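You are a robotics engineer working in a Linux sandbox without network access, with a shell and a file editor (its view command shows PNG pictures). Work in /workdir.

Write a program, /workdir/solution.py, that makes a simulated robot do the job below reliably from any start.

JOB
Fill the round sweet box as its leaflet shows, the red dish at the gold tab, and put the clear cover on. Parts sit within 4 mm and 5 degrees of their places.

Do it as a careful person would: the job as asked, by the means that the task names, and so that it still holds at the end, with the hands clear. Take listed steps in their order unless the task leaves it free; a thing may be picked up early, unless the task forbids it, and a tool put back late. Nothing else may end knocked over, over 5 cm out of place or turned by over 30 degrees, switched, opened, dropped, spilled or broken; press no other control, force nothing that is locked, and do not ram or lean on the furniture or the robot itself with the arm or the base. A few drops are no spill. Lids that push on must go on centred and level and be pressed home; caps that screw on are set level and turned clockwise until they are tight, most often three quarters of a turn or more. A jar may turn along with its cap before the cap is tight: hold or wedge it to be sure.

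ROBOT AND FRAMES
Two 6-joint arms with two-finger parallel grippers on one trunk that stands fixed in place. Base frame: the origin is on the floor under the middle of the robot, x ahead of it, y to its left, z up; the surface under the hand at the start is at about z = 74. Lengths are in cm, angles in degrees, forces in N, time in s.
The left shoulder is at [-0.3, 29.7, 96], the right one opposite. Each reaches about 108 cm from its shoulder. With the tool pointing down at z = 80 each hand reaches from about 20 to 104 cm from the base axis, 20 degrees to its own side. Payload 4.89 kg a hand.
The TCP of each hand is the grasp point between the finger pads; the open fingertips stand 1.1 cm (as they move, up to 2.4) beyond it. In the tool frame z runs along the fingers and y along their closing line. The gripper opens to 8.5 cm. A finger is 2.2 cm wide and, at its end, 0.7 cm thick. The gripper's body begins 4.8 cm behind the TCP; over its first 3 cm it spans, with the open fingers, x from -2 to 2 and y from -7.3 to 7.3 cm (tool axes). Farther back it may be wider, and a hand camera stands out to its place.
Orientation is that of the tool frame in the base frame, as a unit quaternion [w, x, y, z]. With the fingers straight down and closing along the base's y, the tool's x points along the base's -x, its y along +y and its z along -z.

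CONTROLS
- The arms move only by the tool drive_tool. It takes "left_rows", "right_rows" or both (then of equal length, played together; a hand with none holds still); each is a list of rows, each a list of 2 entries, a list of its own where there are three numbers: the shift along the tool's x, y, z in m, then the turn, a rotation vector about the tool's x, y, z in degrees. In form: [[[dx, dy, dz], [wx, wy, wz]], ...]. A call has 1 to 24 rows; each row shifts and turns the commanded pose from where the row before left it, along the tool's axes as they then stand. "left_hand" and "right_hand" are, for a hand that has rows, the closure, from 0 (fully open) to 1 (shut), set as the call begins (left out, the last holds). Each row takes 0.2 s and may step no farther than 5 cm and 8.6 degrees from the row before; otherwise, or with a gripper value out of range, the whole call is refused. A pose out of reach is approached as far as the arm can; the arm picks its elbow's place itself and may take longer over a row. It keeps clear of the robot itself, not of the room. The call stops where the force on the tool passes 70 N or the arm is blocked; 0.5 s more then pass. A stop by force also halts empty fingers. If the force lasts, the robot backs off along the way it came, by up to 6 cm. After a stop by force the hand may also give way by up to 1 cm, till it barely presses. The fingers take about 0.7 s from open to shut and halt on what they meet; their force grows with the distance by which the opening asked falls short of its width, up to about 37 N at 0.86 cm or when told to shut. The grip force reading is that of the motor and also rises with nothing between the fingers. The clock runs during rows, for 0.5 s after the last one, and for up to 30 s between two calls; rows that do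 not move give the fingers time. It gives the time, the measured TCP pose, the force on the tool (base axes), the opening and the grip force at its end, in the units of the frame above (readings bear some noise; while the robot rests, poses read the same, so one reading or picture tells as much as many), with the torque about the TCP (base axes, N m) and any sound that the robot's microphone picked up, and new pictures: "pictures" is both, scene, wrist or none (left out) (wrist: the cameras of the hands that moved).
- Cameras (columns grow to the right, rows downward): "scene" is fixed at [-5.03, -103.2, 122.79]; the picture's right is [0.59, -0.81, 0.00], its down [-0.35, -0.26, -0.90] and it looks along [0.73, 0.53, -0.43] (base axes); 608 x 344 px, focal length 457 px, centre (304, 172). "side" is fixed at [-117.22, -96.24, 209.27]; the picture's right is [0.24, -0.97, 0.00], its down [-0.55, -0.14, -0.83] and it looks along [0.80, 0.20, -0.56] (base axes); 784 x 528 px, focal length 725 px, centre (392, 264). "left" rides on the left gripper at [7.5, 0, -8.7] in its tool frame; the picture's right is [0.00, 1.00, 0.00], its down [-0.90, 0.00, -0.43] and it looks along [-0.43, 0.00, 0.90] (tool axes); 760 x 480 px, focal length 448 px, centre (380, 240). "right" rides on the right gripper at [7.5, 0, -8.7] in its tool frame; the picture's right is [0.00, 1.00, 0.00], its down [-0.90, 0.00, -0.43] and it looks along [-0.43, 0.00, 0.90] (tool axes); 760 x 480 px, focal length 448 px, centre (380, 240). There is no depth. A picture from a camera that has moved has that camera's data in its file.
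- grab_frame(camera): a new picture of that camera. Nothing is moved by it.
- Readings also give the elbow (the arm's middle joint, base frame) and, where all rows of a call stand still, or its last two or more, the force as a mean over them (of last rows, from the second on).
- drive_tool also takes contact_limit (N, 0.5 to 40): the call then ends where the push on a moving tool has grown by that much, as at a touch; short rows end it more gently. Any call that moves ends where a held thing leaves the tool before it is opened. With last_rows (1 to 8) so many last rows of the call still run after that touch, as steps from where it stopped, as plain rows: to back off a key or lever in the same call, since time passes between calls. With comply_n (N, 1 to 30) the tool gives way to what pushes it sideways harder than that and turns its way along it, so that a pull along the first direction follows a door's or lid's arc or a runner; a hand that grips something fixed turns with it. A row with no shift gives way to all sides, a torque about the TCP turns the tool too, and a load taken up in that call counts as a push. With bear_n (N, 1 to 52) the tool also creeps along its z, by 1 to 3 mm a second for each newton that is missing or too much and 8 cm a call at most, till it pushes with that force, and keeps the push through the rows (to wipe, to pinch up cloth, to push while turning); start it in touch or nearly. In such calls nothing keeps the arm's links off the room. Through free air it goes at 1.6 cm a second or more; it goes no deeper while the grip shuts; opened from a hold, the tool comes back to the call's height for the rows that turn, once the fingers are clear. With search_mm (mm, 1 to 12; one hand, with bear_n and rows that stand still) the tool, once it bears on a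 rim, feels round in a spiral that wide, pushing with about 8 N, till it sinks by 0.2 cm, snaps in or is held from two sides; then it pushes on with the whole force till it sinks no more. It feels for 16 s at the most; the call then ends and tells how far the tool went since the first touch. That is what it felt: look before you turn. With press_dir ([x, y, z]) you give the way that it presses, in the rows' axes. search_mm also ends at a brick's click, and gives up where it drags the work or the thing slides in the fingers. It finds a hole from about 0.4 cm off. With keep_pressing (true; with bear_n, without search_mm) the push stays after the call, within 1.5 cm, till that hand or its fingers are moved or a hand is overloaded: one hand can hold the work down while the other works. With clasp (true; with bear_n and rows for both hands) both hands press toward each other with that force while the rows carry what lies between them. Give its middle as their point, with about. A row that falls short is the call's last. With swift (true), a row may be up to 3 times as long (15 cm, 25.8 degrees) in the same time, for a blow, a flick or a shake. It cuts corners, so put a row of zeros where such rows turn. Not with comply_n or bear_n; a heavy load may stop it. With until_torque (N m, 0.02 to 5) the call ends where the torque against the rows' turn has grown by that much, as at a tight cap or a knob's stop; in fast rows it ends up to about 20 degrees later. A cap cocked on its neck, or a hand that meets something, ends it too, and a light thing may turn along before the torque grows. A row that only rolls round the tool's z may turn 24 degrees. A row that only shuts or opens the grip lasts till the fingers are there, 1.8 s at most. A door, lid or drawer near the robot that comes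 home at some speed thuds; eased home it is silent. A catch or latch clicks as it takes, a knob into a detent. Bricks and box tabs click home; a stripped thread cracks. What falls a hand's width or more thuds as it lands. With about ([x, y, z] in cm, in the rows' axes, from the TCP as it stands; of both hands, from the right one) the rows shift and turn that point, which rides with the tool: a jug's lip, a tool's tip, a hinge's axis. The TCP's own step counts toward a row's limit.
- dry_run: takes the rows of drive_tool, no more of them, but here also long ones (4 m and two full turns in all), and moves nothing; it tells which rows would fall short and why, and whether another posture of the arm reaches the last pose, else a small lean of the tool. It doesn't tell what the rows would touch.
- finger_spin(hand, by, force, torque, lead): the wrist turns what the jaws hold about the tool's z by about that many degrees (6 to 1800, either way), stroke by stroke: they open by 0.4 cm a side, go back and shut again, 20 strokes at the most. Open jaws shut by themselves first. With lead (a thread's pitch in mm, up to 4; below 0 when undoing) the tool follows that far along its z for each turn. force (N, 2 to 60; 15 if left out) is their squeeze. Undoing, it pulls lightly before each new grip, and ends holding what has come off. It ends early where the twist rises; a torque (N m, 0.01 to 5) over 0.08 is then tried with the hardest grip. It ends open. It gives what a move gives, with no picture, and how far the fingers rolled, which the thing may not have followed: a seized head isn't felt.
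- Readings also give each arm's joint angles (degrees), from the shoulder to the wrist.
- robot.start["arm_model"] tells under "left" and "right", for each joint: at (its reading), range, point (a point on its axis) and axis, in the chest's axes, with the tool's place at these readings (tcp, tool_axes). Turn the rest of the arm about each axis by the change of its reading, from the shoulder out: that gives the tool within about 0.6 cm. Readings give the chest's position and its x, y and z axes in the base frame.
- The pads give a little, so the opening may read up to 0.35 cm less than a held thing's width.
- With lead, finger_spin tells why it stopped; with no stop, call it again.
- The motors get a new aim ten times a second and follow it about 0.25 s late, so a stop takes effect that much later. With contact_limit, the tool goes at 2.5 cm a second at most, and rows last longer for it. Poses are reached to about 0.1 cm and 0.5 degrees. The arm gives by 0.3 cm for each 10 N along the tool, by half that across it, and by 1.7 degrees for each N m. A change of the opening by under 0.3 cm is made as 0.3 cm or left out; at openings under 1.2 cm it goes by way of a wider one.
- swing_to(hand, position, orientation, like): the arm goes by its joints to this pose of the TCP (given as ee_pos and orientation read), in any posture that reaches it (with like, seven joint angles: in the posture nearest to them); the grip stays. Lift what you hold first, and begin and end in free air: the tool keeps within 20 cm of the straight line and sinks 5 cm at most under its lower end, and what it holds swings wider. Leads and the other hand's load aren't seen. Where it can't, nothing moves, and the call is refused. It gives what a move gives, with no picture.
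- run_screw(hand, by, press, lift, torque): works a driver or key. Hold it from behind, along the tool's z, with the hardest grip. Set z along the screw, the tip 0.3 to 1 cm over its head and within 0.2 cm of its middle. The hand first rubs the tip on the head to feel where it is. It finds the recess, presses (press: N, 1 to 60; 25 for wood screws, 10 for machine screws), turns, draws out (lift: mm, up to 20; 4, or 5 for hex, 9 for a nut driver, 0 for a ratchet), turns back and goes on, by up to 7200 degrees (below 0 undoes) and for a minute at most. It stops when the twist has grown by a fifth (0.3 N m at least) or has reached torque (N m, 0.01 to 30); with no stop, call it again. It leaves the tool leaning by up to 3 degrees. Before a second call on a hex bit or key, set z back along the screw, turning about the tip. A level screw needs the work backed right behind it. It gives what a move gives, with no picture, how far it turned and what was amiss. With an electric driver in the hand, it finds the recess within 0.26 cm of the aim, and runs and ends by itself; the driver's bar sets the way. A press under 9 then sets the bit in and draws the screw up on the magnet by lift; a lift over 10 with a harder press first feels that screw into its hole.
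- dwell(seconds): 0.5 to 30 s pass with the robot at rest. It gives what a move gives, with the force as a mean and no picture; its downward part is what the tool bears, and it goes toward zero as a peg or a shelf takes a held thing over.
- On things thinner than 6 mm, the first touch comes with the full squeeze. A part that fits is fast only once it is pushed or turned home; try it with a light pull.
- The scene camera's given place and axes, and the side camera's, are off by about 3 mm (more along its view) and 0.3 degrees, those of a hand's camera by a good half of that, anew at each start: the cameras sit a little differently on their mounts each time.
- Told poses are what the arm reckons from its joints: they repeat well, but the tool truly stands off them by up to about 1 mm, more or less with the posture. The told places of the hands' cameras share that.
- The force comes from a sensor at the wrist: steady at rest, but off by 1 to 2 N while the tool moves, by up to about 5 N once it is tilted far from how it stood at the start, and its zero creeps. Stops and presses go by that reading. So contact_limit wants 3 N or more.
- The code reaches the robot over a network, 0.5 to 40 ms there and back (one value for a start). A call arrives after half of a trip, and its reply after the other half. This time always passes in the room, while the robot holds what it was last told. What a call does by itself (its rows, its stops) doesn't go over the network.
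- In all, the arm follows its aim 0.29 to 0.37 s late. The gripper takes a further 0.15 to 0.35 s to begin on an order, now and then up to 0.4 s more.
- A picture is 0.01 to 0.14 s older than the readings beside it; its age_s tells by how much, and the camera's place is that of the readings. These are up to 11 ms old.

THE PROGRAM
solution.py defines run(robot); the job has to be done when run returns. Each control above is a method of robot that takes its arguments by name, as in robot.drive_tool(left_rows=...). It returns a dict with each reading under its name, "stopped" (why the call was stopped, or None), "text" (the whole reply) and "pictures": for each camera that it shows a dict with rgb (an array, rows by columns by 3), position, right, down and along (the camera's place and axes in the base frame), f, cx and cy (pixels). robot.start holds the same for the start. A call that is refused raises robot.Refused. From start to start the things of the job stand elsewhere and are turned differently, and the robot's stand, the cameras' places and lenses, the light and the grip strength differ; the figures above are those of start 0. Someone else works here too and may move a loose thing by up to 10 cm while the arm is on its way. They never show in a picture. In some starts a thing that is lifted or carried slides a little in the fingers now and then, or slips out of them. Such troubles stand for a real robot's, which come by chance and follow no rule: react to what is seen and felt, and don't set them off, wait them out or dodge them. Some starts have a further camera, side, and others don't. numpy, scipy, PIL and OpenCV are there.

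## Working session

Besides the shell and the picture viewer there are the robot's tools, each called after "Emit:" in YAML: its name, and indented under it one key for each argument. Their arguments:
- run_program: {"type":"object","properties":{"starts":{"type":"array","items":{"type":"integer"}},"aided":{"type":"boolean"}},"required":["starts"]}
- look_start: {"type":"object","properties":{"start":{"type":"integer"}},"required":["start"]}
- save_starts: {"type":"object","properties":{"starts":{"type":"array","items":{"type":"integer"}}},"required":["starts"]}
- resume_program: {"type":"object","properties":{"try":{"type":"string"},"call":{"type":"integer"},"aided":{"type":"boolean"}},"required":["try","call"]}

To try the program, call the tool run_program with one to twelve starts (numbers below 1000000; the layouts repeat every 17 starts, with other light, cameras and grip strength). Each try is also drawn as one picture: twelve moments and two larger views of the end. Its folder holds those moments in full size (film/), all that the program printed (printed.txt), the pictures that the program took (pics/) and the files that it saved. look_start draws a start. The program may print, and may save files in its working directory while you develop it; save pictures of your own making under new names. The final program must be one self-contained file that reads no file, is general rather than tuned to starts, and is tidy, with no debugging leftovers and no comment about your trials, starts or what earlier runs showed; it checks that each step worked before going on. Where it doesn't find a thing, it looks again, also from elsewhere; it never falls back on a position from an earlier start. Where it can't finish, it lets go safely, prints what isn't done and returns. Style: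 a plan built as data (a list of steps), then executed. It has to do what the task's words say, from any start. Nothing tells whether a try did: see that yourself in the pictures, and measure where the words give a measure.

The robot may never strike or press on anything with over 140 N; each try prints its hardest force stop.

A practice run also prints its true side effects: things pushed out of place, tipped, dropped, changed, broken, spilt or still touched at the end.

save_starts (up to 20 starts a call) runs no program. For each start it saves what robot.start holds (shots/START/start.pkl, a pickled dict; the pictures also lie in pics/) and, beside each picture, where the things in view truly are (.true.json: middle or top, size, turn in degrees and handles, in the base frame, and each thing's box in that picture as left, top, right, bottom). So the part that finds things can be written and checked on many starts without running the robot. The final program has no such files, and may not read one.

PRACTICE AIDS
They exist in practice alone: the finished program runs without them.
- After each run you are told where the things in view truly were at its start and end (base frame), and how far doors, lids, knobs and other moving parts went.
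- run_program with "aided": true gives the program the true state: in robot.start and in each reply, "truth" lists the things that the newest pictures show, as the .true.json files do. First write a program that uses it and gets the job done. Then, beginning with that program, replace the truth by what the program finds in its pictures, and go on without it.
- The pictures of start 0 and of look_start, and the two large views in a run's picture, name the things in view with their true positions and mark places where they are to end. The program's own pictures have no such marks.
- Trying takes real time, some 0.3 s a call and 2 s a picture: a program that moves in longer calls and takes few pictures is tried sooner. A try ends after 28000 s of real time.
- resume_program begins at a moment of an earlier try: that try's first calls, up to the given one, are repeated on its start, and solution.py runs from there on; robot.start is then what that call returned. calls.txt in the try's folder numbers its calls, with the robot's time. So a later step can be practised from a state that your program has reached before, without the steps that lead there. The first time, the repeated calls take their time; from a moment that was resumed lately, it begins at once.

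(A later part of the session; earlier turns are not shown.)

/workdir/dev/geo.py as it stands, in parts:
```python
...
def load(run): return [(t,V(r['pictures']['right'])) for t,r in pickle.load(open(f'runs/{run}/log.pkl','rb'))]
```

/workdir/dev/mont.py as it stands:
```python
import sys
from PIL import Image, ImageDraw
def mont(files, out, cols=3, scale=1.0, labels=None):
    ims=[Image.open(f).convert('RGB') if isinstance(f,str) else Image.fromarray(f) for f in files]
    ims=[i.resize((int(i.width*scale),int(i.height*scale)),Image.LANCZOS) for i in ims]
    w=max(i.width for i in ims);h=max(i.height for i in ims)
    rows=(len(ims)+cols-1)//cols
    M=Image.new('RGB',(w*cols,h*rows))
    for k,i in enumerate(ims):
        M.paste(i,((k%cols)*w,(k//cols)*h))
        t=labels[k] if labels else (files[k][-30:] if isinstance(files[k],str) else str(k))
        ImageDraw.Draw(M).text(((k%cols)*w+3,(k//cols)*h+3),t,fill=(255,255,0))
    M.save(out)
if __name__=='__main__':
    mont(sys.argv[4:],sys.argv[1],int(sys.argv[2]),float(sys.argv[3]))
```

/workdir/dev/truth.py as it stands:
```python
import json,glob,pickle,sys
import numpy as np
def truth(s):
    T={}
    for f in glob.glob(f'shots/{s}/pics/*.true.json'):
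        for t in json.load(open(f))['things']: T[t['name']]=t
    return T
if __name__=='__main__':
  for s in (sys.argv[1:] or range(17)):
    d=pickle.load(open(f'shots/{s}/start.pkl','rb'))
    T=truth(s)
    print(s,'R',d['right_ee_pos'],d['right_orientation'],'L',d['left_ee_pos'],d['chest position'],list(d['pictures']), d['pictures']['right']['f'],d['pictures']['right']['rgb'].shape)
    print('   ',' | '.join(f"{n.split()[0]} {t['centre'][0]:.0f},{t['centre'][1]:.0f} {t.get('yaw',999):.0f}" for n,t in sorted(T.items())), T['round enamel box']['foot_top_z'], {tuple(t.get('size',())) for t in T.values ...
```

View /workdir/dev/a.png

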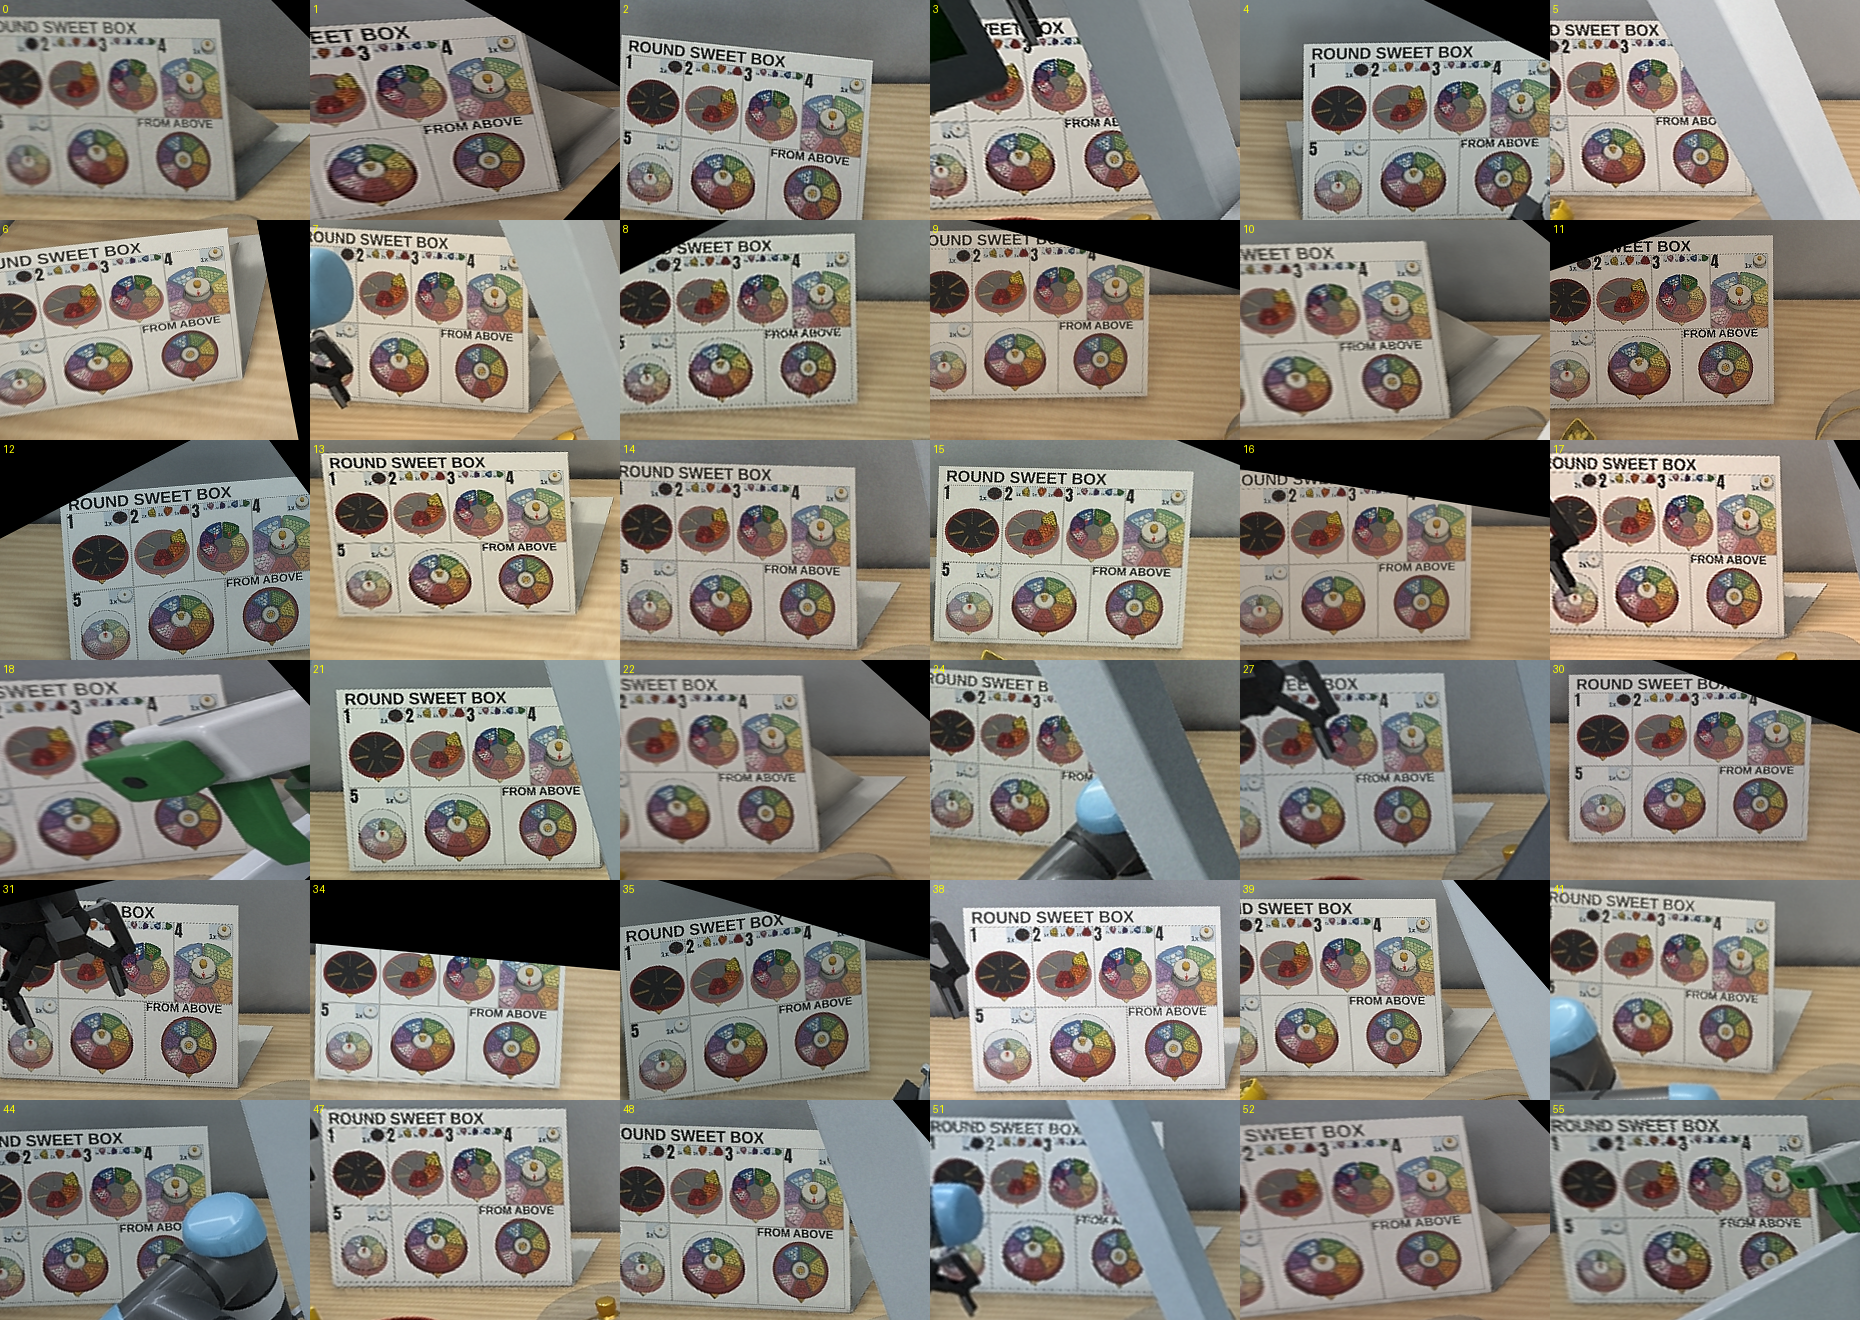

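```bash
cd /workdir; mkdir -p src; cat > src/a_geometry.py <<'E'
"""Fill the round sweet box as its leaflet shows and put the clear cover on.

The right hand does the work. Its camera finds each part by fitting the part's
known outline to the picture: on the table, in the fingers and in the box.
Lengths are in cm, angles in degrees, forces in N; poses are 4 x 4 matrices.
"""
import math
from dataclasses import dataclass, field, replace

import cv2
import numpy as np
from scipy.spatial.transform import Rotation

TABLE = 74.0
SECTOR = 360 / 7
RING_ORDER = ("red", "orange", "yellow", "green", "blue", "purple", "pink")  # anticlockwise from the tab
BOX_FLOOR = 0.72
SLOT_RADIUS = 6.42
FULL_GAP = 8.52
UP = np.array([0.0, 0.0, 1.0])


# ---------------------------------------------------------------- poses

def frame(position=(0, 0, 0), yaw=0.0):
    """The level pose at a position, turned about the vertical."""
    return motion([*position, 0, 0, yaw])


def motion(steps):
    """Poses from six-vectors: a shift, then a rotation vector."""
    steps = np.asarray(steps, float)
    poses = np.zeros(steps.shape[:-1] + (4, 4))
    poses[..., :3, :3] = Rotation.from_rotvec(steps[..., 3:], degrees=True).as_matrix()
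    poses[..., :3, 3] = steps[..., :3]
    poses[..., 3, 3] = 1
    return poses


def step_between(a, b):
    """The six-vector that leads from pose a to pose b, in the axes of a."""
    relative = np.linalg.inv(a) @ b
    return np.r_[relative[:3, 3], Rotation.from_matrix(relative[:3, :3]).as_rotvec(degrees=True)]


def moved(pose, steps, axes):
    """A pose after steps that are taken in the given axes."""
    return axes @ motion(steps) @ np.linalg.inv(axes) @ pose


def shifted(pose, shift):
    return frame(shift) @ pose


def carried(pose, points):
    """Points of a body in the frame that its pose, or each of its poses, is given in."""
    return points @ np.swapaxes(pose[..., :3, :3], -1, -2) + pose[..., None, :3, 3]


def wrapped(angle):
    return (angle + 180) % 360 - 180


def heading(vector):
    return math.degrees(math.atan2(vector[1], vector[0]))


def direction(angle):
    return np.array([math.cos(math.radians(angle)), math.sin(math.radians(angle)), 0.0])


def lean(pose):
    """The angle between a pose's z axis and the vertical."""
    return math.degrees(math.acos(np.clip(pose[2, 2], -1, 1)))


def apart(a, b):
    """The level distance between two poses."""
    return float(np.linalg.norm(a[:2, 3] - b[:2, 3]))

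E
cat > src/b_shapes.py <<'E'

# ---------------------------------------------------------------- what the parts look like

ANY, FAR, NEAR = (-99, 99), (0.03, 99), (-99, -0.15)


@dataclass
class Marks:
    """Points of a part at which a picture shows something known.

    Kinds: "tint" is a patch of a colour, "edge" a change of colour, "lip" an edge that is brighter
    on the side of the normal, "line" a thin gold strip. A point counts only where the ray from the
    camera runs along its normal, per unit of descent, by an amount within slopes.
    """
    kind: str
    points: np.ndarray
    normals: np.ndarray
    weight: float = 1.0
    slopes: tuple = ANY
    width: float = 0.12
    tint: str = ""


@dataclass
class Shape:
    marks: list
    corners: np.ndarray          # its convex hull
    tint: str
    radius: float
    height: float
    spots: list                  # (inner radius, outer radius, weight) of its tint, seen from above
    spot_height: float
    is_round: bool = False
    top_marks: list = field(default_factory=list)   # the marks that still show once it is in the box


def circle(radius, z, count=48):
    angles = (np.arange(count) + 0.5) * 2 * np.pi / count
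    normals = np.stack([np.cos(angles), np.sin(angles), 0 * angles], 1)
    return normals * radius + UP * z, normals


def wedge(inset, z):
    """The outline of a dish: a flat inner face, two sides and an outer arc, with round corners."""
    half, corner, middle = math.pi / 7, 0.67, 6.27
    outer, inner, side = 9.04 - corner, 3.5 + corner, 0.145 + corner
    along, across = np.array([math.cos(half), math.sin(half)]), np.array([math.sin(half), -math.cos(half)])
    start = along * (inner - side * across[0]) / along[0] + side * across
    end = along * math.sqrt(outer ** 2 - side ** 2) + side * across
    arc, flank = math.atan2(end[1], end[0]), math.pi / 2 + half
    half_outline = (
        [((inner, start[1] * t), math.pi) for t in np.linspace(0.1, 0.9, 5)]
        + [(start, (math.pi + flank) / 2)]
        + [(start + (end - start) * t, flank) for t in np.linspace(0.03, 0.97, 14)]
        + [(end, angle) for angle in np.linspace(flank, arc, 5)[1:-1]]
        + [((outer * math.cos(angle), outer * math.sin(angle)), angle) for angle in np.linspace(arc, 0.02, 11)])
    points = np.array([(x - middle, y * sign, z) for sign in (1, -1) for (x, y), _ in half_outline])
    normals = np.array([(math.cos(a), math.sin(a) * sign, 0) for sign in (1, -1) for _, a in half_outline])
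    return points + normals * (corner - inset), normals


def dish_shape(colour):
    top = 3.85
    rim = [Marks("lip", *wedge(0.22, top), 1.5, width=0.11),
           Marks("edge", *wedge(0, top), 1.0, FAR, width=0.11),
           Marks("tint", *wedge(0.12, top), 1.0, tint=colour)]
    body = [Marks("edge", *wedge(0.06, 0.1), 0.3, NEAR),
            Marks("tint", *wedge(0, 1.2), 0.5, (-99, -0.25), tint=colour),
            Marks("tint", *wedge(1.1, top), 0.3, tint=colour),
            Marks("tint", *wedge(-0.3, top), -1.0, FAR, tint=colour),
            Marks("tint", *wedge(-0.3, 0), -0.7, (-99, 0), tint=colour)]
    corners = np.vstack([wedge(0, 0)[0], wedge(0, top)[0]])
    return Shape(rim + body, corners, colour, 4.1, top, [(0, 3, 1), (5.5, 7, -1)], 2.8, top_marks=rim)


def pot_shape():
    lid = [Marks("edge", *circle(3.2, 3.4), 1.5),
           Marks("edge", *circle(0.87, 5.22, 16), 0.4, FAR),
           Marks("tint", *circle(2.8, 3.45), 1.0, tint="white"),
           Marks("tint", *circle(0.6, 4.8, 12), 0.8, tint="yellow")]
    body = [Marks("edge", *circle(3.2, 0.45), 0.3, NEAR),
            Marks("tint", *circle(3.6, 3.4), -1.0, FAR, tint="white")]
    corners = np.vstack([circle(3.2, 0)[0], circle(3.2, 3.5)[0], circle(0.9, 5.3)[0]])
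    return Shape(lid + body, corners, "white", 3.2, 5.3, [(1.3, 2.9, 1), (4.5, 6, -1)], 3.4, True, lid)


def cover_shape():
    marks = [Marks("line", *circle(10.18, 0.32, 120), 2.0, width=0.42),
             Marks("edge", *circle(1.6, 6.26, 24), 0.4, (-99, -0.05)),
             Marks("tint", *circle(1.3, 6.7, 16), 0.6, (-99, 0), tint="gold")]
    corners = np.vstack([circle(10.3, 0)[0], circle(10.3, 6)[0], circle(1.4, 8.6)[0]])
    return Shape(marks, corners, "gold", 10.3, 8.6, [(9.95, 10.4, 1), (9, 9.6, -0.5), (10.8, 11.4, -0.5)],
                 0.3, True, marks)


def box_shape():
    spokes = [(direction((k + 0.5) * SECTOR), r) for k in range(7) for r in np.linspace(3.8, 8.6, 13)]
    dividers = (np.array([way * r + UP * 1.83 for way, r in spokes]),
                np.array([np.cross(UP, way) for way, _ in spokes]))
    flanks = [(sign, t) for sign in (1, -1) for t in np.linspace(0.1, 0.85, 7)]
    tab_edge = np.array([(12.4 - 1.8 * t, 1.3 * t * sign, 0.2) for sign, t in flanks])
    tab_normals = np.array([(0.585, 0.81 * sign, 0) for sign, _ in flanks])
    tab_middle = tab_edge * (1, 0.4, 1) - (0.15, 0, 0)
    marks = [Marks("line", *dividers, 1.5, width=0.3),
             Marks("edge", *circle(9.83, 2.3, 120), 0.6, (0.55, 99)),
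             Marks("edge", *circle(10.6, BOX_FLOOR + 0.03, 120), 0.8, (-0.25, 0.43)),
             Marks("edge", *circle(9.41, BOX_FLOOR + 0.01, 120), 0.3, (0.08, 99)),
             Marks("edge", *circle(9.41, 2.15, 120), 0.5, (-1.2, -0.08)),
             Marks("tint", *circle(9.68, 2.3), 1.0, tint="red"),
             Marks("tint", *circle(11.0, 0), -0.5, (-99, 0.4), tint="red"),
             Marks("edge", tab_edge, tab_normals, 0.3),
             Marks("tint", tab_middle, tab_normals, 0.5, tint="gold"),
             Marks("tint", tab_edge + 0.4 * tab_normals, tab_normals, -0.3, tint="gold")]
    corners = np.vstack([circle(10.6, 0)[0], circle(9.85, 2.3)[0]])
    return Shape(marks, corners, "red", 10.6, 2.3, [(9.2, 10.2, 1), (4, 8, -0.5), (11.8, 13, -0.5)], 1.8)


SHAPES = {colour: dish_shape(colour) for colour in RING_ORDER}
SHAPES.update(pot=pot_shape(), cover=cover_shape(), box=box_shape())

# The place of each part in the frame of the box, whose x axis points at the tab.
PLACES = {colour: frame(direction(k * SECTOR) * SLOT_RADIUS + UP * BOX_FLOOR, k * SECTOR)
          for k, colour in enumerate(RING_ORDER)}
PLACES.update(pot=frame(UP * BOX_FLOOR), cover=frame(UP * BOX_FLOOR))

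E
cat > src/c_vision.py <<'E'

# ---------------------------------------------------------------- pictures

# Hue, its tolerance and the least saturation of each colour, with the light balanced on the wood.
TINTS = {"red": (1, 11, 0.33), "orange": (23, 7, 0.48), "yellow": (48, 9, 0.5), "green": (115, 38, 0.24),
         "blue": (217, 17, 0.33), "purple": (278, 24, 0.24), "pink": (335, 11, 0.2), "gold": (45, 12, 0.46)}
WOOD_CHROMA = np.array([0.125, -0.24])     # log of red and of blue over green


def ramp(value, middle, width):
    return np.clip((value - middle) / width + 0.5, 0, 1)


def fingertip(gap):
    """How far the fingertips stand beyond the TCP at an opening."""
    return float(np.interp(gap, (0, 1.7, 3.4, 5.6, 7.2, FULL_GAP), (2.4, 2.36, 2.26, 1.92, 1.51, 1.03)))


def finger_blocks(gap):
    """Convex blocks, in the tool frame, that enclose the fingers and their links."""
    tip, blocks = fingertip(gap), []
    for sign in (1, -1):
        for slices in (((1.15, 0, 0.8, tip), (1.15, 0, 1.7, tip - 3.9)),
                       ((1.5, 0.2, 2.6, tip - 3.6), (2.0, -0.6, 5.0, tip - 6.2))):
            blocks.append(np.array([(x, sign * (gap / 2 + y), z) for half, inner, outer, z in slices
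                                    for x in (half, -half) for y in (inner, outer)]))
    return blocks


class View:
    """One picture, with its camera and, for the hand's camera, the tool's pose and the fingers."""

    def __init__(self, picture, tool=None, gap=FULL_GAP, correction=np.eye(4)):
        self.told = camera_pose(picture)
        self.camera = self.told @ correction
        self.tool = tool
        self.focal = picture["f"]
        self.centre = np.array([picture["cx"], picture["cy"]]) - 0.5
        self.colour = self.balanced(cv2.GaussianBlur(np.asarray(picture["rgb"], np.float32), (0, 0), 0.8))
        self.hue, self.saturation, self.value = cv2.split(cv2.cvtColor(self.colour + 3, cv2.COLOR_RGB2HSV))
        self.tints = {}
        self.clear = np.zeros(self.hue.shape, np.float32)
        self.clear[3:-3, 3:-3] = 1
        if tool is not None:
            self.clear = self.masked([carried(tool, block) for block in finger_blocks(gap)])

    @staticmethod
    def balanced(colour):
        coarse = colour[::4, ::4].reshape(-1, 3) + 6
        chroma = np.log(coarse[:, ::2] / coarse[:, 1:2])
        wood = (np.abs(chroma - WOOD_CHROMA) < 0.14).all(1) & (coarse[:, 1] > 70) & (coarse[:, 0] < 255)
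        if wood.mean() < 0.05:
            return colour
        red, blue = np.exp(WOOD_CHROMA - np.median(chroma[wood], 0))
        return colour * np.float32([red, 1, blue])

    def tint(self, name):
        """How well each pixel agrees with a colour, from 0 to 1."""
        if name not in self.tints:
            if name == "white":
                level = np.percentile(self.value[::4, ::4], 75)
                likeness = (1 - ramp(self.saturation, 0.19, 0.08)) * ramp(self.value, 0.5 * level, 0.2 * level)
            else:
                hue, tolerance, least = TINTS[name]
                likeness = ((1 - ramp(np.abs(wrapped(self.hue - hue)), tolerance + 2, 6))
                            * ramp(self.saturation, least, 0.12) * ramp(self.saturation * self.value, 12, 8))
            self.tints[name] = likeness.astype(np.float32)
        return self.tints[name]

    def project(self, points, camera=None):
        camera = self.camera if camera is None else camera
        local = (points - camera[:3, 3]) @ camera[:3, :3]
        return self.centre + self.focal * local[..., :2] / np.maximum(local[..., 2:], 0.5)

    def masked(self, bodies):
        """The usable part of the picture, less what the convex bodies hide."""
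        clear = self.clear.copy()
        for corners in bodies:
            hull = cv2.convexHull(np.clip(self.project(corners), -9000, 9000).round().astype(np.int32))
            cv2.fillConvexPoly(clear, hull, 0)
            cv2.polylines(clear, [hull], True, 0, 5)
        return clear


def camera_pose(picture):
    pose = np.eye(4)
    pose[:3, :3] = Rotation.from_matrix(np.array([picture[k] for k in ("right", "down", "along")]).T).as_matrix()
    pose[:3, 3] = picture["position"]
    return pose


def sample(image, pixels):
    grid = pixels.reshape(-1, pixels.shape[-2], 2).astype(np.float32)
    values = cv2.remap(image, grid, None, cv2.INTER_LINEAR, borderMode=cv2.BORDER_CONSTANT)
    return values.reshape(pixels.shape[:-1] + image.shape[2:])


def goldness(colour):
    return np.minimum(colour[..., 0], colour[..., 1] * 1.15) - colour[..., 2]


# ---------------------------------------------------------------- fitting outlines to pictures

@dataclass
class Sight:
    """Marks of a body, to be matched with the usable part of one picture."""
    view: View
    marks: list
    clear: np.ndarray

    def facing(self, marks, poses):
        eye = carried(np.linalg.inv(poses), self.view.camera[None, :3, 3])
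        rays = marks.points - eye
        slope = (rays * marks.normals).sum(-1) / np.maximum(-rays[..., 2], 0.01)
        return (slope > marks.slopes[0]) & (slope < marks.slopes[1])

    def score(self, poses):
        """How well the picture shows the body at each pose: about 1 at best, 0 for nothing."""
        view, total = self.view, 0
        for marks in self.marks:
            pixels = view.project(carried(poses, marks.points))
            if marks.kind == "tint":
                value = sample(view.tint(marks.tint), pixels)
            else:
                inner, outer = (sample(view.colour, view.project(carried(poses, marks.points + side * marks.normals)))
                                for side in (-marks.width, marks.width))
                level = (inner + outer).mean(-1) / 2 + 25
                if marks.kind == "edge":
                    value = np.tanh(np.linalg.norm(outer - inner, axis=-1) / level / 0.45)
                elif marks.kind == "lip":
                    value = np.tanh((outer.max(-1) - inner.max(-1)) / level / 0.25)
                else:
                    beside = np.maximum(goldness(inner), goldness(outer))
                    value = np.tanh(np.maximum(goldness(sample(view.colour, pixels)) - beside, 0) / level / 0.2)
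            facing, clear = self.facing(marks, poses), sample(self.clear, pixels)
            value = value * clear + 0.25 * (1 - clear)
            total = total + marks.weight * ((value * facing).sum(-1) + 0.25) / (facing.sum(-1) + 1)
        return total / sum(max(marks.weight, 0) for marks in self.marks)

    def in_view(self, pose):
        """The share of the body's marks that the usable part of the picture holds."""
        points = np.vstack([marks.points for marks in self.marks])
        return float(sample(self.clear, self.view.project(carried(pose, points))).mean())

    def edges(self, pose, reach):
        """Looks across each visible outline point for the edge: (points, pixels, normals, strong)."""
        view, found = self.view, []
        offsets = np.arange(-reach - 4, reach + 4.01, 0.5)
        for marks in self.marks:
            if marks.kind == "tint":
                continue
            pixels = view.project(carried(pose, marks.points))
            use = self.facing(marks, pose) & (sample(self.clear, pixels) > 0.99)
            if not use.any():
                continue
            points, normals, pixels = marks.points[use], marks.normals[use], pixels[use]
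            along = view.project(carried(pose, points + 0.1 * np.cross(UP, normals))) - pixels
            along /= np.linalg.norm(along, axis=1, keepdims=True) + 1e-9
            across = along[:, ::-1] * (1, -1)
            scale = ((view.project(carried(pose, points + 0.1 * normals)) - pixels) * across).sum(1) * 10
            across *= np.sign(scale)[:, None]
            line = pixels[:, None] + offsets[:, None] * across[:, None]
            profile = sum(sample(view.colour, line + k * along[:, None]) for k in (-2, 0, 2)) / 3
            level = profile.mean((1, 2)) + 25
            if marks.kind == "line":
                beside = (np.abs(scale) * marks.width)[:, None, None] * across[:, None]
                middle, left, right = (goldness(sample(view.colour, line + k * beside)) for k in (0, -1, 1))
                response = (2 * goldness(profile) + middle) / 3 - (left + right) / 2
                blur = max(1.0, float(np.median(np.abs(scale))) * marks.width * 0.6)
                response = cv2.GaussianBlur(response.astype(np.float32), (0, 0), blur, sigmaY=0.01)
            else:
                change = np.zeros_like(profile)
                change[:, 2:-2] = profile[:, 4:] - profile[:, :-4]
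                response = np.linalg.norm(change, axis=-1)
                if marks.kind == "lip":
                    brightest = profile.max(-1)
                    response[:, 2:-2] *= brightest[:, 4:] > brightest[:, :-4]
            window = np.exp(-0.25 * (offsets / reach) ** 2) * (np.abs(offsets) <= reach)
            peak, rows = (response * window).argmax(1).clip(1, len(offsets) - 2), np.arange(len(points))
            before, at, after = (response[rows, peak + k] for k in (-1, 0, 1))
            exact = offsets[peak] + np.clip(0.25 * (after - before) / (2 * at - before - after + 1e-6), -0.3, 0.3)
            strong = (at > 0.07 * level) & (at >= before) & (at >= after)
            found.append((points, pixels + exact[:, None] * across, across, strong))
        if not found:
            return np.zeros((0, 3)), np.zeros((0, 2)), np.zeros((0, 2)), np.zeros(0, bool)
        return tuple(np.concatenate(column) for column in zip(*found))


@dataclass
class Fit:
    pose: np.ndarray
    score: float
    agreement: float     # the share of the visible outline that lies on an edge
    count: int           # the number of points that do


def total_score(sights, poses):
    return sum(sight.score(poses) for sight in sights) / len(sights)


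def climb(sights, seeds, spread, axes=None, rounds=5, count=90):
    """Searches round each seed pose for a better score; gives the poses, best first."""
    random = np.random.default_rng(0)
    poses = np.array(seeds)
    spread = np.array(spread, float)
    for _ in range(rounds):
        steps = random.normal(size=(len(poses), count, 6)) * spread
        steps[:, 0] = 0
        own = poses[:, None] if axes is None else axes
        trials = moved(poses[:, None], steps, own)
        scores = total_score(sights, trials.reshape(-1, 4, 4)).reshape(len(poses), count)
        poses = trials[np.arange(len(poses)), scores.argmax(1)]
        spread = spread * 0.55
    return poses[np.argsort(-scores.max(1))]


def robust_solve(residuals, start, centre, sigma):
    """Gauss-Newton with outliers damped, drawn toward a centre; entries with sigma 0 stay."""
    x, free = np.array(start, float), np.flatnonzero(sigma)
    for _ in range(4):
        error = residuals(x)
        slopes = np.stack([(residuals(x + 0.01 * np.eye(len(x))[k]) - error) / 0.01 for k in free], 1)
        weights = 0.25 / (1 + (error / 0.8) ** 2)
        pull = 1 / np.asarray(sigma)[free] ** 2
        x[free] -= np.linalg.solve((slopes.T * weights) @ slopes + np.diag(pull),
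                                   (slopes.T * weights) @ error + pull * (x - centre)[free])
    return x


def refine(sights, pose, sigma, axes=None, reaches=(3, 2, 2)):
    """Moves a pose until the outline lies on the edges; sigma tells how freely, along each axis."""
    axes = pose if axes is None else axes
    step = np.zeros(6)
    for reach in reaches:
        found = [(sight.view, *sight.edges(moved(pose, step, axes), reach)) for sight in sights]

        def residuals(x):
            trial = moved(pose, x, axes)
            return np.concatenate([((view.project(carried(trial, points)) - pixels) * across).sum(1)[strong]
                                   for view, points, pixels, across, strong in found])

        step = robust_solve(residuals, step, np.zeros(6), sigma)
    pose = moved(pose, step, axes)
    count = int((np.abs(residuals(step)) < 1.2).sum())
    visible = sum(len(entry[1]) for entry in found)
    return Fit(pose, float(total_score(sights, pose[None])[0]), count / max(visible, 1), count)


def likely_spots(view, shape, clear, middle, half, most=3):
    """Places within a square of the table at which the shape's colour shows its pattern."""
    cell = 0.25 if shape.radius > 6 else 0.4
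    ticks = np.arange(-half - shape.radius, half + shape.radius, cell)
    grid = np.stack([*np.meshgrid(middle[0] + ticks, middle[1] + ticks),
                     np.full((len(ticks),) * 2, TABLE + shape.spot_height)], -1)
    tint = sample(view.tint(shape.tint) * clear, view.project(grid))
    size = int(max(outer for _, outer, _ in shape.spots) / cell) + 1
    radii = np.hypot(*np.mgrid[-size:size + 1, -size:size + 1]) * cell
    rings = [((radii >= inner) & (radii <= outer), weight) for inner, outer, weight in shape.spots]
    response = cv2.filter2D(tint, -1, sum(ring * weight / ring.sum() for ring, weight in rings).astype(np.float32),
                            borderType=cv2.BORDER_CONSTANT)
    distance = np.linalg.norm(grid[..., :2] - middle[:2], axis=-1)
    response[distance > half] = 0
    spots = []
    while len(spots) < most and response.max() > 0.06:
        spot = grid[np.unravel_index(response.argmax(), response.shape)]
        spots.append(spot[:2])
        response[np.linalg.norm(grid - spot, axis=-1) < 4] = 0
    return spots


def standing_freedom(shape, shift, turn):
    return (shift, shift, 0, 0, 0, 0 if shape.is_round else turn)


def detect(sight, shape, middle, half, floor=TABLE):
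    """The best fit of a shape that stands level within some distance of a point, or None."""
    yaws = [0] if shape.is_round else np.arange(14) * SECTOR / 2
    fits = []
    for spot in likely_spots(sight.view, shape, sight.clear, np.asarray(middle), half):
        seeds = [frame((*spot, floor), yaw) for yaw in yaws]
        seeds = climb([sight], seeds, standing_freedom(shape, 0.5, 8), rounds=2, count=max(50, 200 // len(yaws)))
        best = climb([sight], seeds[:4], standing_freedom(shape, 0.25, 4))[0]
        fits.append(refine([sight], best, standing_freedom(shape, 1, 10)))
    return max(fits, key=lambda fit: fit.score, default=None)

E
cat > dev/vis.py <<'E'
import sys,os,pickle,json,time,glob
sys.path.insert(0,'/workdir/dev')
exec(''.join(open(f).read() for f in sorted(glob.glob('/workdir/src/*.py'))),globals())
from mont import mont
NAME={'round':'box','white':'pot','clear':'cover'}
def tpose(things):
    T={}
    for t in things:
        n=t['name'].split()[0]; n=NAME.get(n,n)
        if n not in SHAPES or 'yaw' not in t: continue
        c=np.array(t['centre'],float); y=t['yaw']-90
        if n=='box': c=c-0.9*direction(y)
        T[n]=frame((c[0],c[1],t['foot_top_z'][0]),y)
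    return T
def tool_of(pic):
    M=np.eye(4); M[:3,:3]=Rotation.from_matrix(np.array([[0,1,0],[-.9027,0,-.4303],[-.4303,0,.9027]]).T).as_matrix(); M[:3,3]=[7.5,0,-8.73]
    return camera_pose(pic)@np.linalg.inv(M)
def overlay(view,items,k=1,clear=None):
    im=np.clip(view.colour,0,255).astype(np.uint8)
    c=view.clear if clear is None else clear
    im[c==0]=im[c==0]//2+np.uint8([0,0,60])
    im=cv2.resize(im,None,fx=k,fy=k,interpolation=cv2.INTER_CUBIC)
    for marks,pose in items:
        s=Sight(view,marks,c)
        for m in marks:
            if m.kind=='tint': continue
            for p in view.project(carried(pose,m.points[s.facing(m,pose)])):
                if abs(p).max()<5000: cv2.circle(im,(int((p[0]+.5)*k),int((p[1]+.5)*k)),1,(0,255,255),-1)
    return im
E
cat > dev/t1.py <<'E'
exec(open('/workdir/dev/vis.py').read())
from truth import truth
ims=[]
for s in sorted(map(int,os.listdir('shots')))[int(sys.argv[1]):int(sys.argv[2])]:
    d=pickle.load(open(f'shots/{s}/start.pkl','rb')); T=tpose(truth(s).values())
    for cam in ('right','left'):
        p=d['pictures'][cam]; v=View(p,tool_of(p)); items=[]; out=[]; t0=time.time()
        for n,sh in SHAPES.items():
            si=Sight(v,sh.marks,v.clear); f=detect(si,sh,v.tool[:3,3],60)
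            vis=si.in_view(T[n]) if n in T else 0
            if f is None:
                if vis>.6: out.append(f'{n}:MISSED({vis:.1f})')
                continue
            e=step_between(T[n],f.pose) if n in T else np.ones(6)*99
            good=np.hypot(*e[:2])<1 and (sh.is_round or abs(e[5])<6)
            if good or vis>.6 or f.score>.35: out.append(f"{n}:{'' if good else 'BAD '}{f.score:.2f}/{f.agreement:.2f}/v{si.in_view(f.pose):.1f}"+('' if good else f'[{np.hypot(*e[:2]):.0f},{e[5]:.0f},v{vis:.1f}]'))
            if f.score>.35: items.append((sh.marks,f.pose))
        print(s,cam[0],f'{time.time()-t0:.1f}s',' '.join(out))
        if cam=='right': ims.append(overlay(v,items))
mont(ims[:6],'dev/a.png',2,1.2)
E
python3 dev/t1.py 0 17
```

```text
Traceback (most recent call last):
  File "/workdir/dev/t1.py", line 9, in <module>
    si=Sight(v,sh.marks,v.clear); f=detect(si,sh,v.tool[:3,3],60)
                                    ~~~~~~^^^^^^^^^^^^^^^^^^^^^^^
  File "<string>", line 486, in detect
  File "<string>", line 415, in climb
  File "<string>", line 48, in moved
  File "<string>", line 34, in motion
  File "scipy/spatial/transform/_rotation.pyx", line 1280, in scipy.spatial.transform._rotation.Rotation.from_rotvec
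ValueError: Expected `rot_vec` to have shape (3,) or (N, 3), got (14, 50, 3)
```

```bash
cd /workdir; python3 - <<'E'
import re
s=open('src/a_geometry.py').read()
s=s.replace("""    poses[..., :3, :3] = Rotation.from_rotvec(steps[..., 3:], degrees=True).as_matrix()
""","""    turns = Rotation.from_rotvec(steps[..., 3:].reshape(-1, 3), degrees=True)
    poses[..., :3, :3] = turns.as_matrix().reshape(steps.shape[:-1] + (3, 3))
""")
open('src/a_geometry.py','w').write(s)
E
python3 dev/t1.py 0 17
```

```text
0 r 4.7s red:0.78/0.70/v1.0 yellow:0.34/0.66/v0.5 blue:0.50/0.63/v0.6 pink:0.48/0.32/v1.0 cover:0.76/0.77/v0.9 box:BAD 0.73/0.75/v1.0[0,51,v1.0]
0 l 3.8s green:0.73/0.55/v1.0 pink:0.32/0.53/v0.6
1 r 5.4s red:BAD 0.40/0.42/v0.5[0,123,v0.5] orange:0.50/0.56/v0.7 yellow:0.66/0.52/v1.0 green:0.61/0.60/v0.7 pink:0.62/0.59/v1.0 cover:0.69/0.90/v0.7 box:0.85/0.84/v1.0
1 l 3.4s pot:0.38/0.14/v0.6 box:0.33/0.62/v0.2
2 r 3.9s red:0.73/0.49/v1.0 yellow:BAD 0.45/0.30/v1.0[28,-131,v0.0] blue:0.33/0.68/v0.7 cover:0.89/0.92/v1.0 box:0.46/0.75/v0.5
2 l 2.3s green:0.65/0.57/v0.9
3 r 4.1s red:0.79/0.64/v1.0 yellow:BAD 0.44/0.41/v1.0[33,117,v0.0] blue:0.78/0.90/v1.0 cover:0.94/0.93/v1.0 box:0.69/0.91/v0.8
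3 l 4.2s green:0.65/0.66/v0.9 pink:0.39/0.60/v0.8
4 r 5.3s red:BAD 0.44/0.52/v0.8[33,-59,v0.0] yellow:0.76/0.50/v1.0 green:0.86/0.60/v1.0 purple:0.60/0.61/v1.0 pink:0.50/0.52/v0.8 cover:0.37/0.94/v0.2 box:0.85/0.89/v1.0
4 l 4.0s green:0.76/0.61/v1.0
5 r 3.0s red:0.80/0.87/v1.0 yellow:BAD 0.42/0.27/v1.0[24,55,v0.0] cover:0.52/0.26/v0.7 box:0.79/0.52/v1.0
5 l 3.7s green:BAD 0.38/0.21/v0.6[1,135,v0.5]
6 r 4.0s red:0.80/0.65/v1.0 yellow:BAD 0.43/0.58/v0.8[26,50,v0.0] blue:0.60/0.84/v1.0 cover:0.89/0.75/v1.0 box:0.54/0.69/v0.5
6 l 2.6s green:0.68/0.66/v0.9 pot:BAD 0.25/0.00/v0.8[29,77,v0.7]
7 r 4.7s red:BAD 0.36/0.33/v1.0[18,65,v0.0] yellow:0.71/0.51/v1.0 green:0.81/0.60/v1.0 pot:0.62/0.75/v0.8 cover:0.62/0.76/v0.5 box:0.84/0.66/v1.0
7 l 4.1s green:0.76/0.54/v1.0 pink:0.51/0.43/v0.9
8 r 3.4s red:0.83/0.45/v1.0 cover:0.88/0.84/v1.0
8 l 3.6s pink:0.58/0.59/v1.0
9 r 3.1s red:BAD 0.46/0.52/v0.6[0,-128,v0.7] blue:0.59/0.62/v0.8 cover:0.93/0.94/v1.0 box:0.37/0.26/v0.2
9 l 1.6s green:BAD 0.41/0.31/v0.6[1,-119,v0.5]
10 r 4.2s red:0.68/0.72/v1.0 yellow:0.67/0.55/v1.0 green:0.43/0.76/v0.7 pot:0.81/0.76/v1.0 cover:0.81/0.69/v1.0 box:BAD 0.76/0.82/v1.0[0,-103,v1.0]
10 l 1.7s green:BAD 0.36/0.31/v0.6[1,168,v0.5]
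11 r 3.5s red:0.76/0.46/v1.0 yellow:BAD 0.40/0.52/v0.8[25,-96,v0.0] blue:0.76/0.80/v1.0 cover:0.58/0.34/v1.0 box:0.44/0.67/v0.3
11 l 3.4s green:0.68/0.57/v0.9 pink:0.29/0.73/v0.6
12 r 4.0s red:0.81/0.57/v1.0 yellow:BAD 0.44/0.34/v1.0[31,-179,v0.0] blue:0.76/0.73/v1.0 cover:0.91/0.65/v1.0 box:0.53/0.82/v0.4
12 l 3.9s orange:0.46/0.60/v0.5 green:0.82/0.64/v1.0 pink:0.42/0.61/v0.7 pot:0.75/0.78/v1.0
13 r 4.5s red:0.65/0.62/v1.0 orange:0.68/0.56/v1.0 yellow:0.70/0.48/v1.0 purple:0.49/0.63/v0.8 pink:0.55/0.56/v1.0 cover:0.37/0.68/v0.2 box:BAD 0.71/0.74/v0.9[0,154,v0.9]
13 l 4.0s red:BAD 0.46/0.53/v1.0[36,-143,v0.0] yellow:BAD 0.43/0.62/v0.6[1,-124,v0.6] green:0.71/0.56/v1.0 pink:0.53/0.55/v1.0 pot:0.67/0.65/v1.0
14 r 5.1s yellow:0.75/0.52/v1.0 green:0.82/0.49/v1.0 pink:0.76/0.84/v1.0 cover:0.31/0.78/v0.1 box:0.90/0.83/v1.0
14 l 2.3s green:0.82/0.65/v1.0 pot:0.68/0.75/v0.8
15 r 3.3s red:0.77/0.30/v1.0 yellow:BAD 0.46/0.19/v1.0[22,-106,v0.0] blue:0.76/0.69/v1.0 cover:0.84/0.75/v1.0 box:0.47/0.78/v0.4
15 l 3.1s green:0.85/0.57/v1.0 pink:0.24/0.84/v0.2
16 r 3.9s red:0.72/0.57/v1.0 orange:BAD 0.40/0.27/v1.0[24,142,v0.0] yellow:BAD 0.46/0.25/v1.0[25,94,v0.0] blue:0.77/0.54/v1.0 pink:0.37/0.75/v0.7 cover:0.53/0.65/v0.6 box:0.80/0.68/v1.0
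16 l 3.8s pink:0.47/0.68/v0.8 pot:0.79/0.97/v0.9
```

```bash
cd /workdir; cat > dev/t2.py <<'E'
exec(open('/workdir/dev/vis.py').read())
corr=motion([0.052,0.177,-0.04,0.117,0.125,0.055])
L=pickle.load(open('runs/004_start0/log.pkl','rb'))
gaps=[8.51,7.24,5.63,3.43,1.72,7.72,7.72]+[5.57]*9+[6.2,6.2]
ims=[]
for (tag,r),gap in zip(L,gaps):
    p=r['pictures']['right']; v=View(p,tool_of(p),gap,corr); T=tpose(r['truth']); items=[]
    if tag!='gap':
        sh=SHAPES['red']; si=Sight(v,sh.marks,v.clear); t0=time.time()
        s=climb([si],[T['red']],(.2,.2,.2,2,2,2))[0]
        f=refine([si],s,(1,1,1,10,10,10))
        print(tag,f'{time.time()-t0:.2f}s',round(f.score,2),round(f.agreement,2),f.count,'vs truth',step_between(T['red'],f.pose).round(2),'in tool',step_between(v.tool@motion([0,0,4.1,180,0,0])@frame(yaw=90),f.pose).round(2))
        items.append((sh.marks,f.pose))
        if 'box' in T and apart(T['box'],f.pose)<12:
            c=v.masked([carried(f.pose,sh.corners)]); si=Sight(v,SHAPES['box'].marks,c)
            b=refine([si],climb([si],[T['box']],(.2,.2,0,0,0,2))[0],(1,1,0,0,0,10))
            print('     box',round(b.score,2),round(b.agreement,2),b.count,b.pose[:2,3].round(2),round(heading(b.pose[:3,0]),2),'dish in slot',step_between(b.pose@PLACES['red'],f.pose).round(2)); items.append((SHAPES['box'].marks,b.pose))
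    ims.append(overlay(v,items))
mont([ims[i] for i in (0,3,4,5,8,9,10,11,17)],'dev/a.png',3,.83)
E
python3 dev/t2.py
```

```text
pre 0.04s 0.77 0.27 35 vs truth [ 0.21 -0.01  0.01 -0.47 -1.23 -0.19] in tool [-0.   -0.06 -3.82 -0.5  -1.42  0.01]
down 0.04s 0.82 0.39 52 vs truth [ 0.14  0.09  0.01  0.17 -0.6  -0.32] in tool [-0.08  0.01  0.07  0.21 -0.69 -0.17]
held0 0.03s 0.65 0.37 34 vs truth [ 0.14  0.12 -0.02  0.39 -0.31 -0.08] in tool [ 0.04  0.03  0.03  0.41 -0.42  0.08]
held1 0.04s 0.62 0.35 33 vs truth [ 0.15  0.12 -0.05  0.2  -0.67 -0.45] in tool [ 0.05  0.03  0.02  0.28 -0.81 -0.28]
held2 0.03s 0.69 0.27 25 vs truth [ 0.   -0.06  0.02  0.25 -1.02 -0.59] in tool [ 0.04  0.01  0.04  0.07 -0.89 -0.37]
     box 0.47 0.4 49 [ 61.89 -55.96] -44.28 dish in slot [ 0.05 -0.09  4.2   0.25 -1.02 -0.31]
held3 0.04s 0.66 0.26 24 vs truth [-0.01 -0.07  0.   -0.17 -1.85 -1.12] in tool [ 0.06  0.01  0.04 -0.36 -1.75 -0.9 ]
     box 0.49 0.36 37 [ 61.92 -55.95] -44.15 dish in slot [ 0.03 -0.15  1.98 -0.17 -1.85 -0.97]
held4 0.04s 0.57 0.58 54 vs truth [-0.04 -0.3   0.18 -1.19 -0.71 -0.39] in tool [ 0.03 -0.23  0.23 -1.36 -0.63 -0.18]
     box 0.42 0.3 21 [ 61.9  -55.95] -44.12 dish in slot [ 0.09 -0.29  0.76 -1.19 -0.71 -0.28]
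side 0.04s 0.57 0.49 45 vs truth [ 0.07 -0.11 -0.04 -0.48 -1.8  -1.31] in tool [ 0.07 -0.04  0.07 -0.68 -1.89 -1.05]
     box 0.41 0.27 18 [ 61.91 -56.  ] -44.26 dish in slot [ 0.22 -0.13  0.24 -0.48 -1.8  -1.05]
side 0.03s 0.57 0.39 36 vs truth [ 0.09 -0.05  0.03 -0.18 -2.26 -1.9 ] in tool [ 0.07  0.01  0.03 -0.47 -2.   -1.5 ]
     box 0.41 0.14 10 [ 61.72 -55.92] -44.53 dish in slot [ 0.01  0.04  0.31 -0.17 -2.26 -1.37]
side 0.04s 0.57 0.42 38 vs truth [ 0.01 -0.07 -0.02 -0.03 -1.83 -1.46] in tool [ 0.06  0.01  0.04 -0.28 -1.57 -1.02]
     box 0.44 0.23 17 [ 61.7  -55.91] -44.61 dish in slot [ 0.23  0.17  0.16 -0.02 -1.83 -0.86]
side 0.04s 0.57 0.57 54 vs truth [-0.06 -0.07  0.02  0.25  0.09 -0.37] in tool [ 0.01 -0.04  0.09  0.08  0.14  0.22]
     box 0.42 0.26 18 [ 61.66 -55.97] -44.96 dish in slot [ 0.14 -0.15  0.3   0.25  0.1   0.59]
open 0.04s 0.64 0.12 14 vs truth [-0.02 -0.16  0.01 -0.18  0.28  0.41] in tool [-0.01 -0.15  0.09 -0.28  0.28 -0.02]
     box 0.41 0.07 5 [ 61.65 -56.  ] -44.87 dish in slot [ 0.18  0.08 -0.01 -0.18  0.28  0.28]
after 0.04s 0.78 0.2 27 vs truth [ 0.01 -0.35  0.19 -2.01 -0.29  0.23] in tool [ 0.01 -0.36 -4.73 -2.11 -0.24 -0.19]
     box 0.47 0.32 49 [ 61.63 -55.99] -45.23 dish in slot [ 0.22 -0.07  0.17 -2.01 -0.29  0.46]
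```

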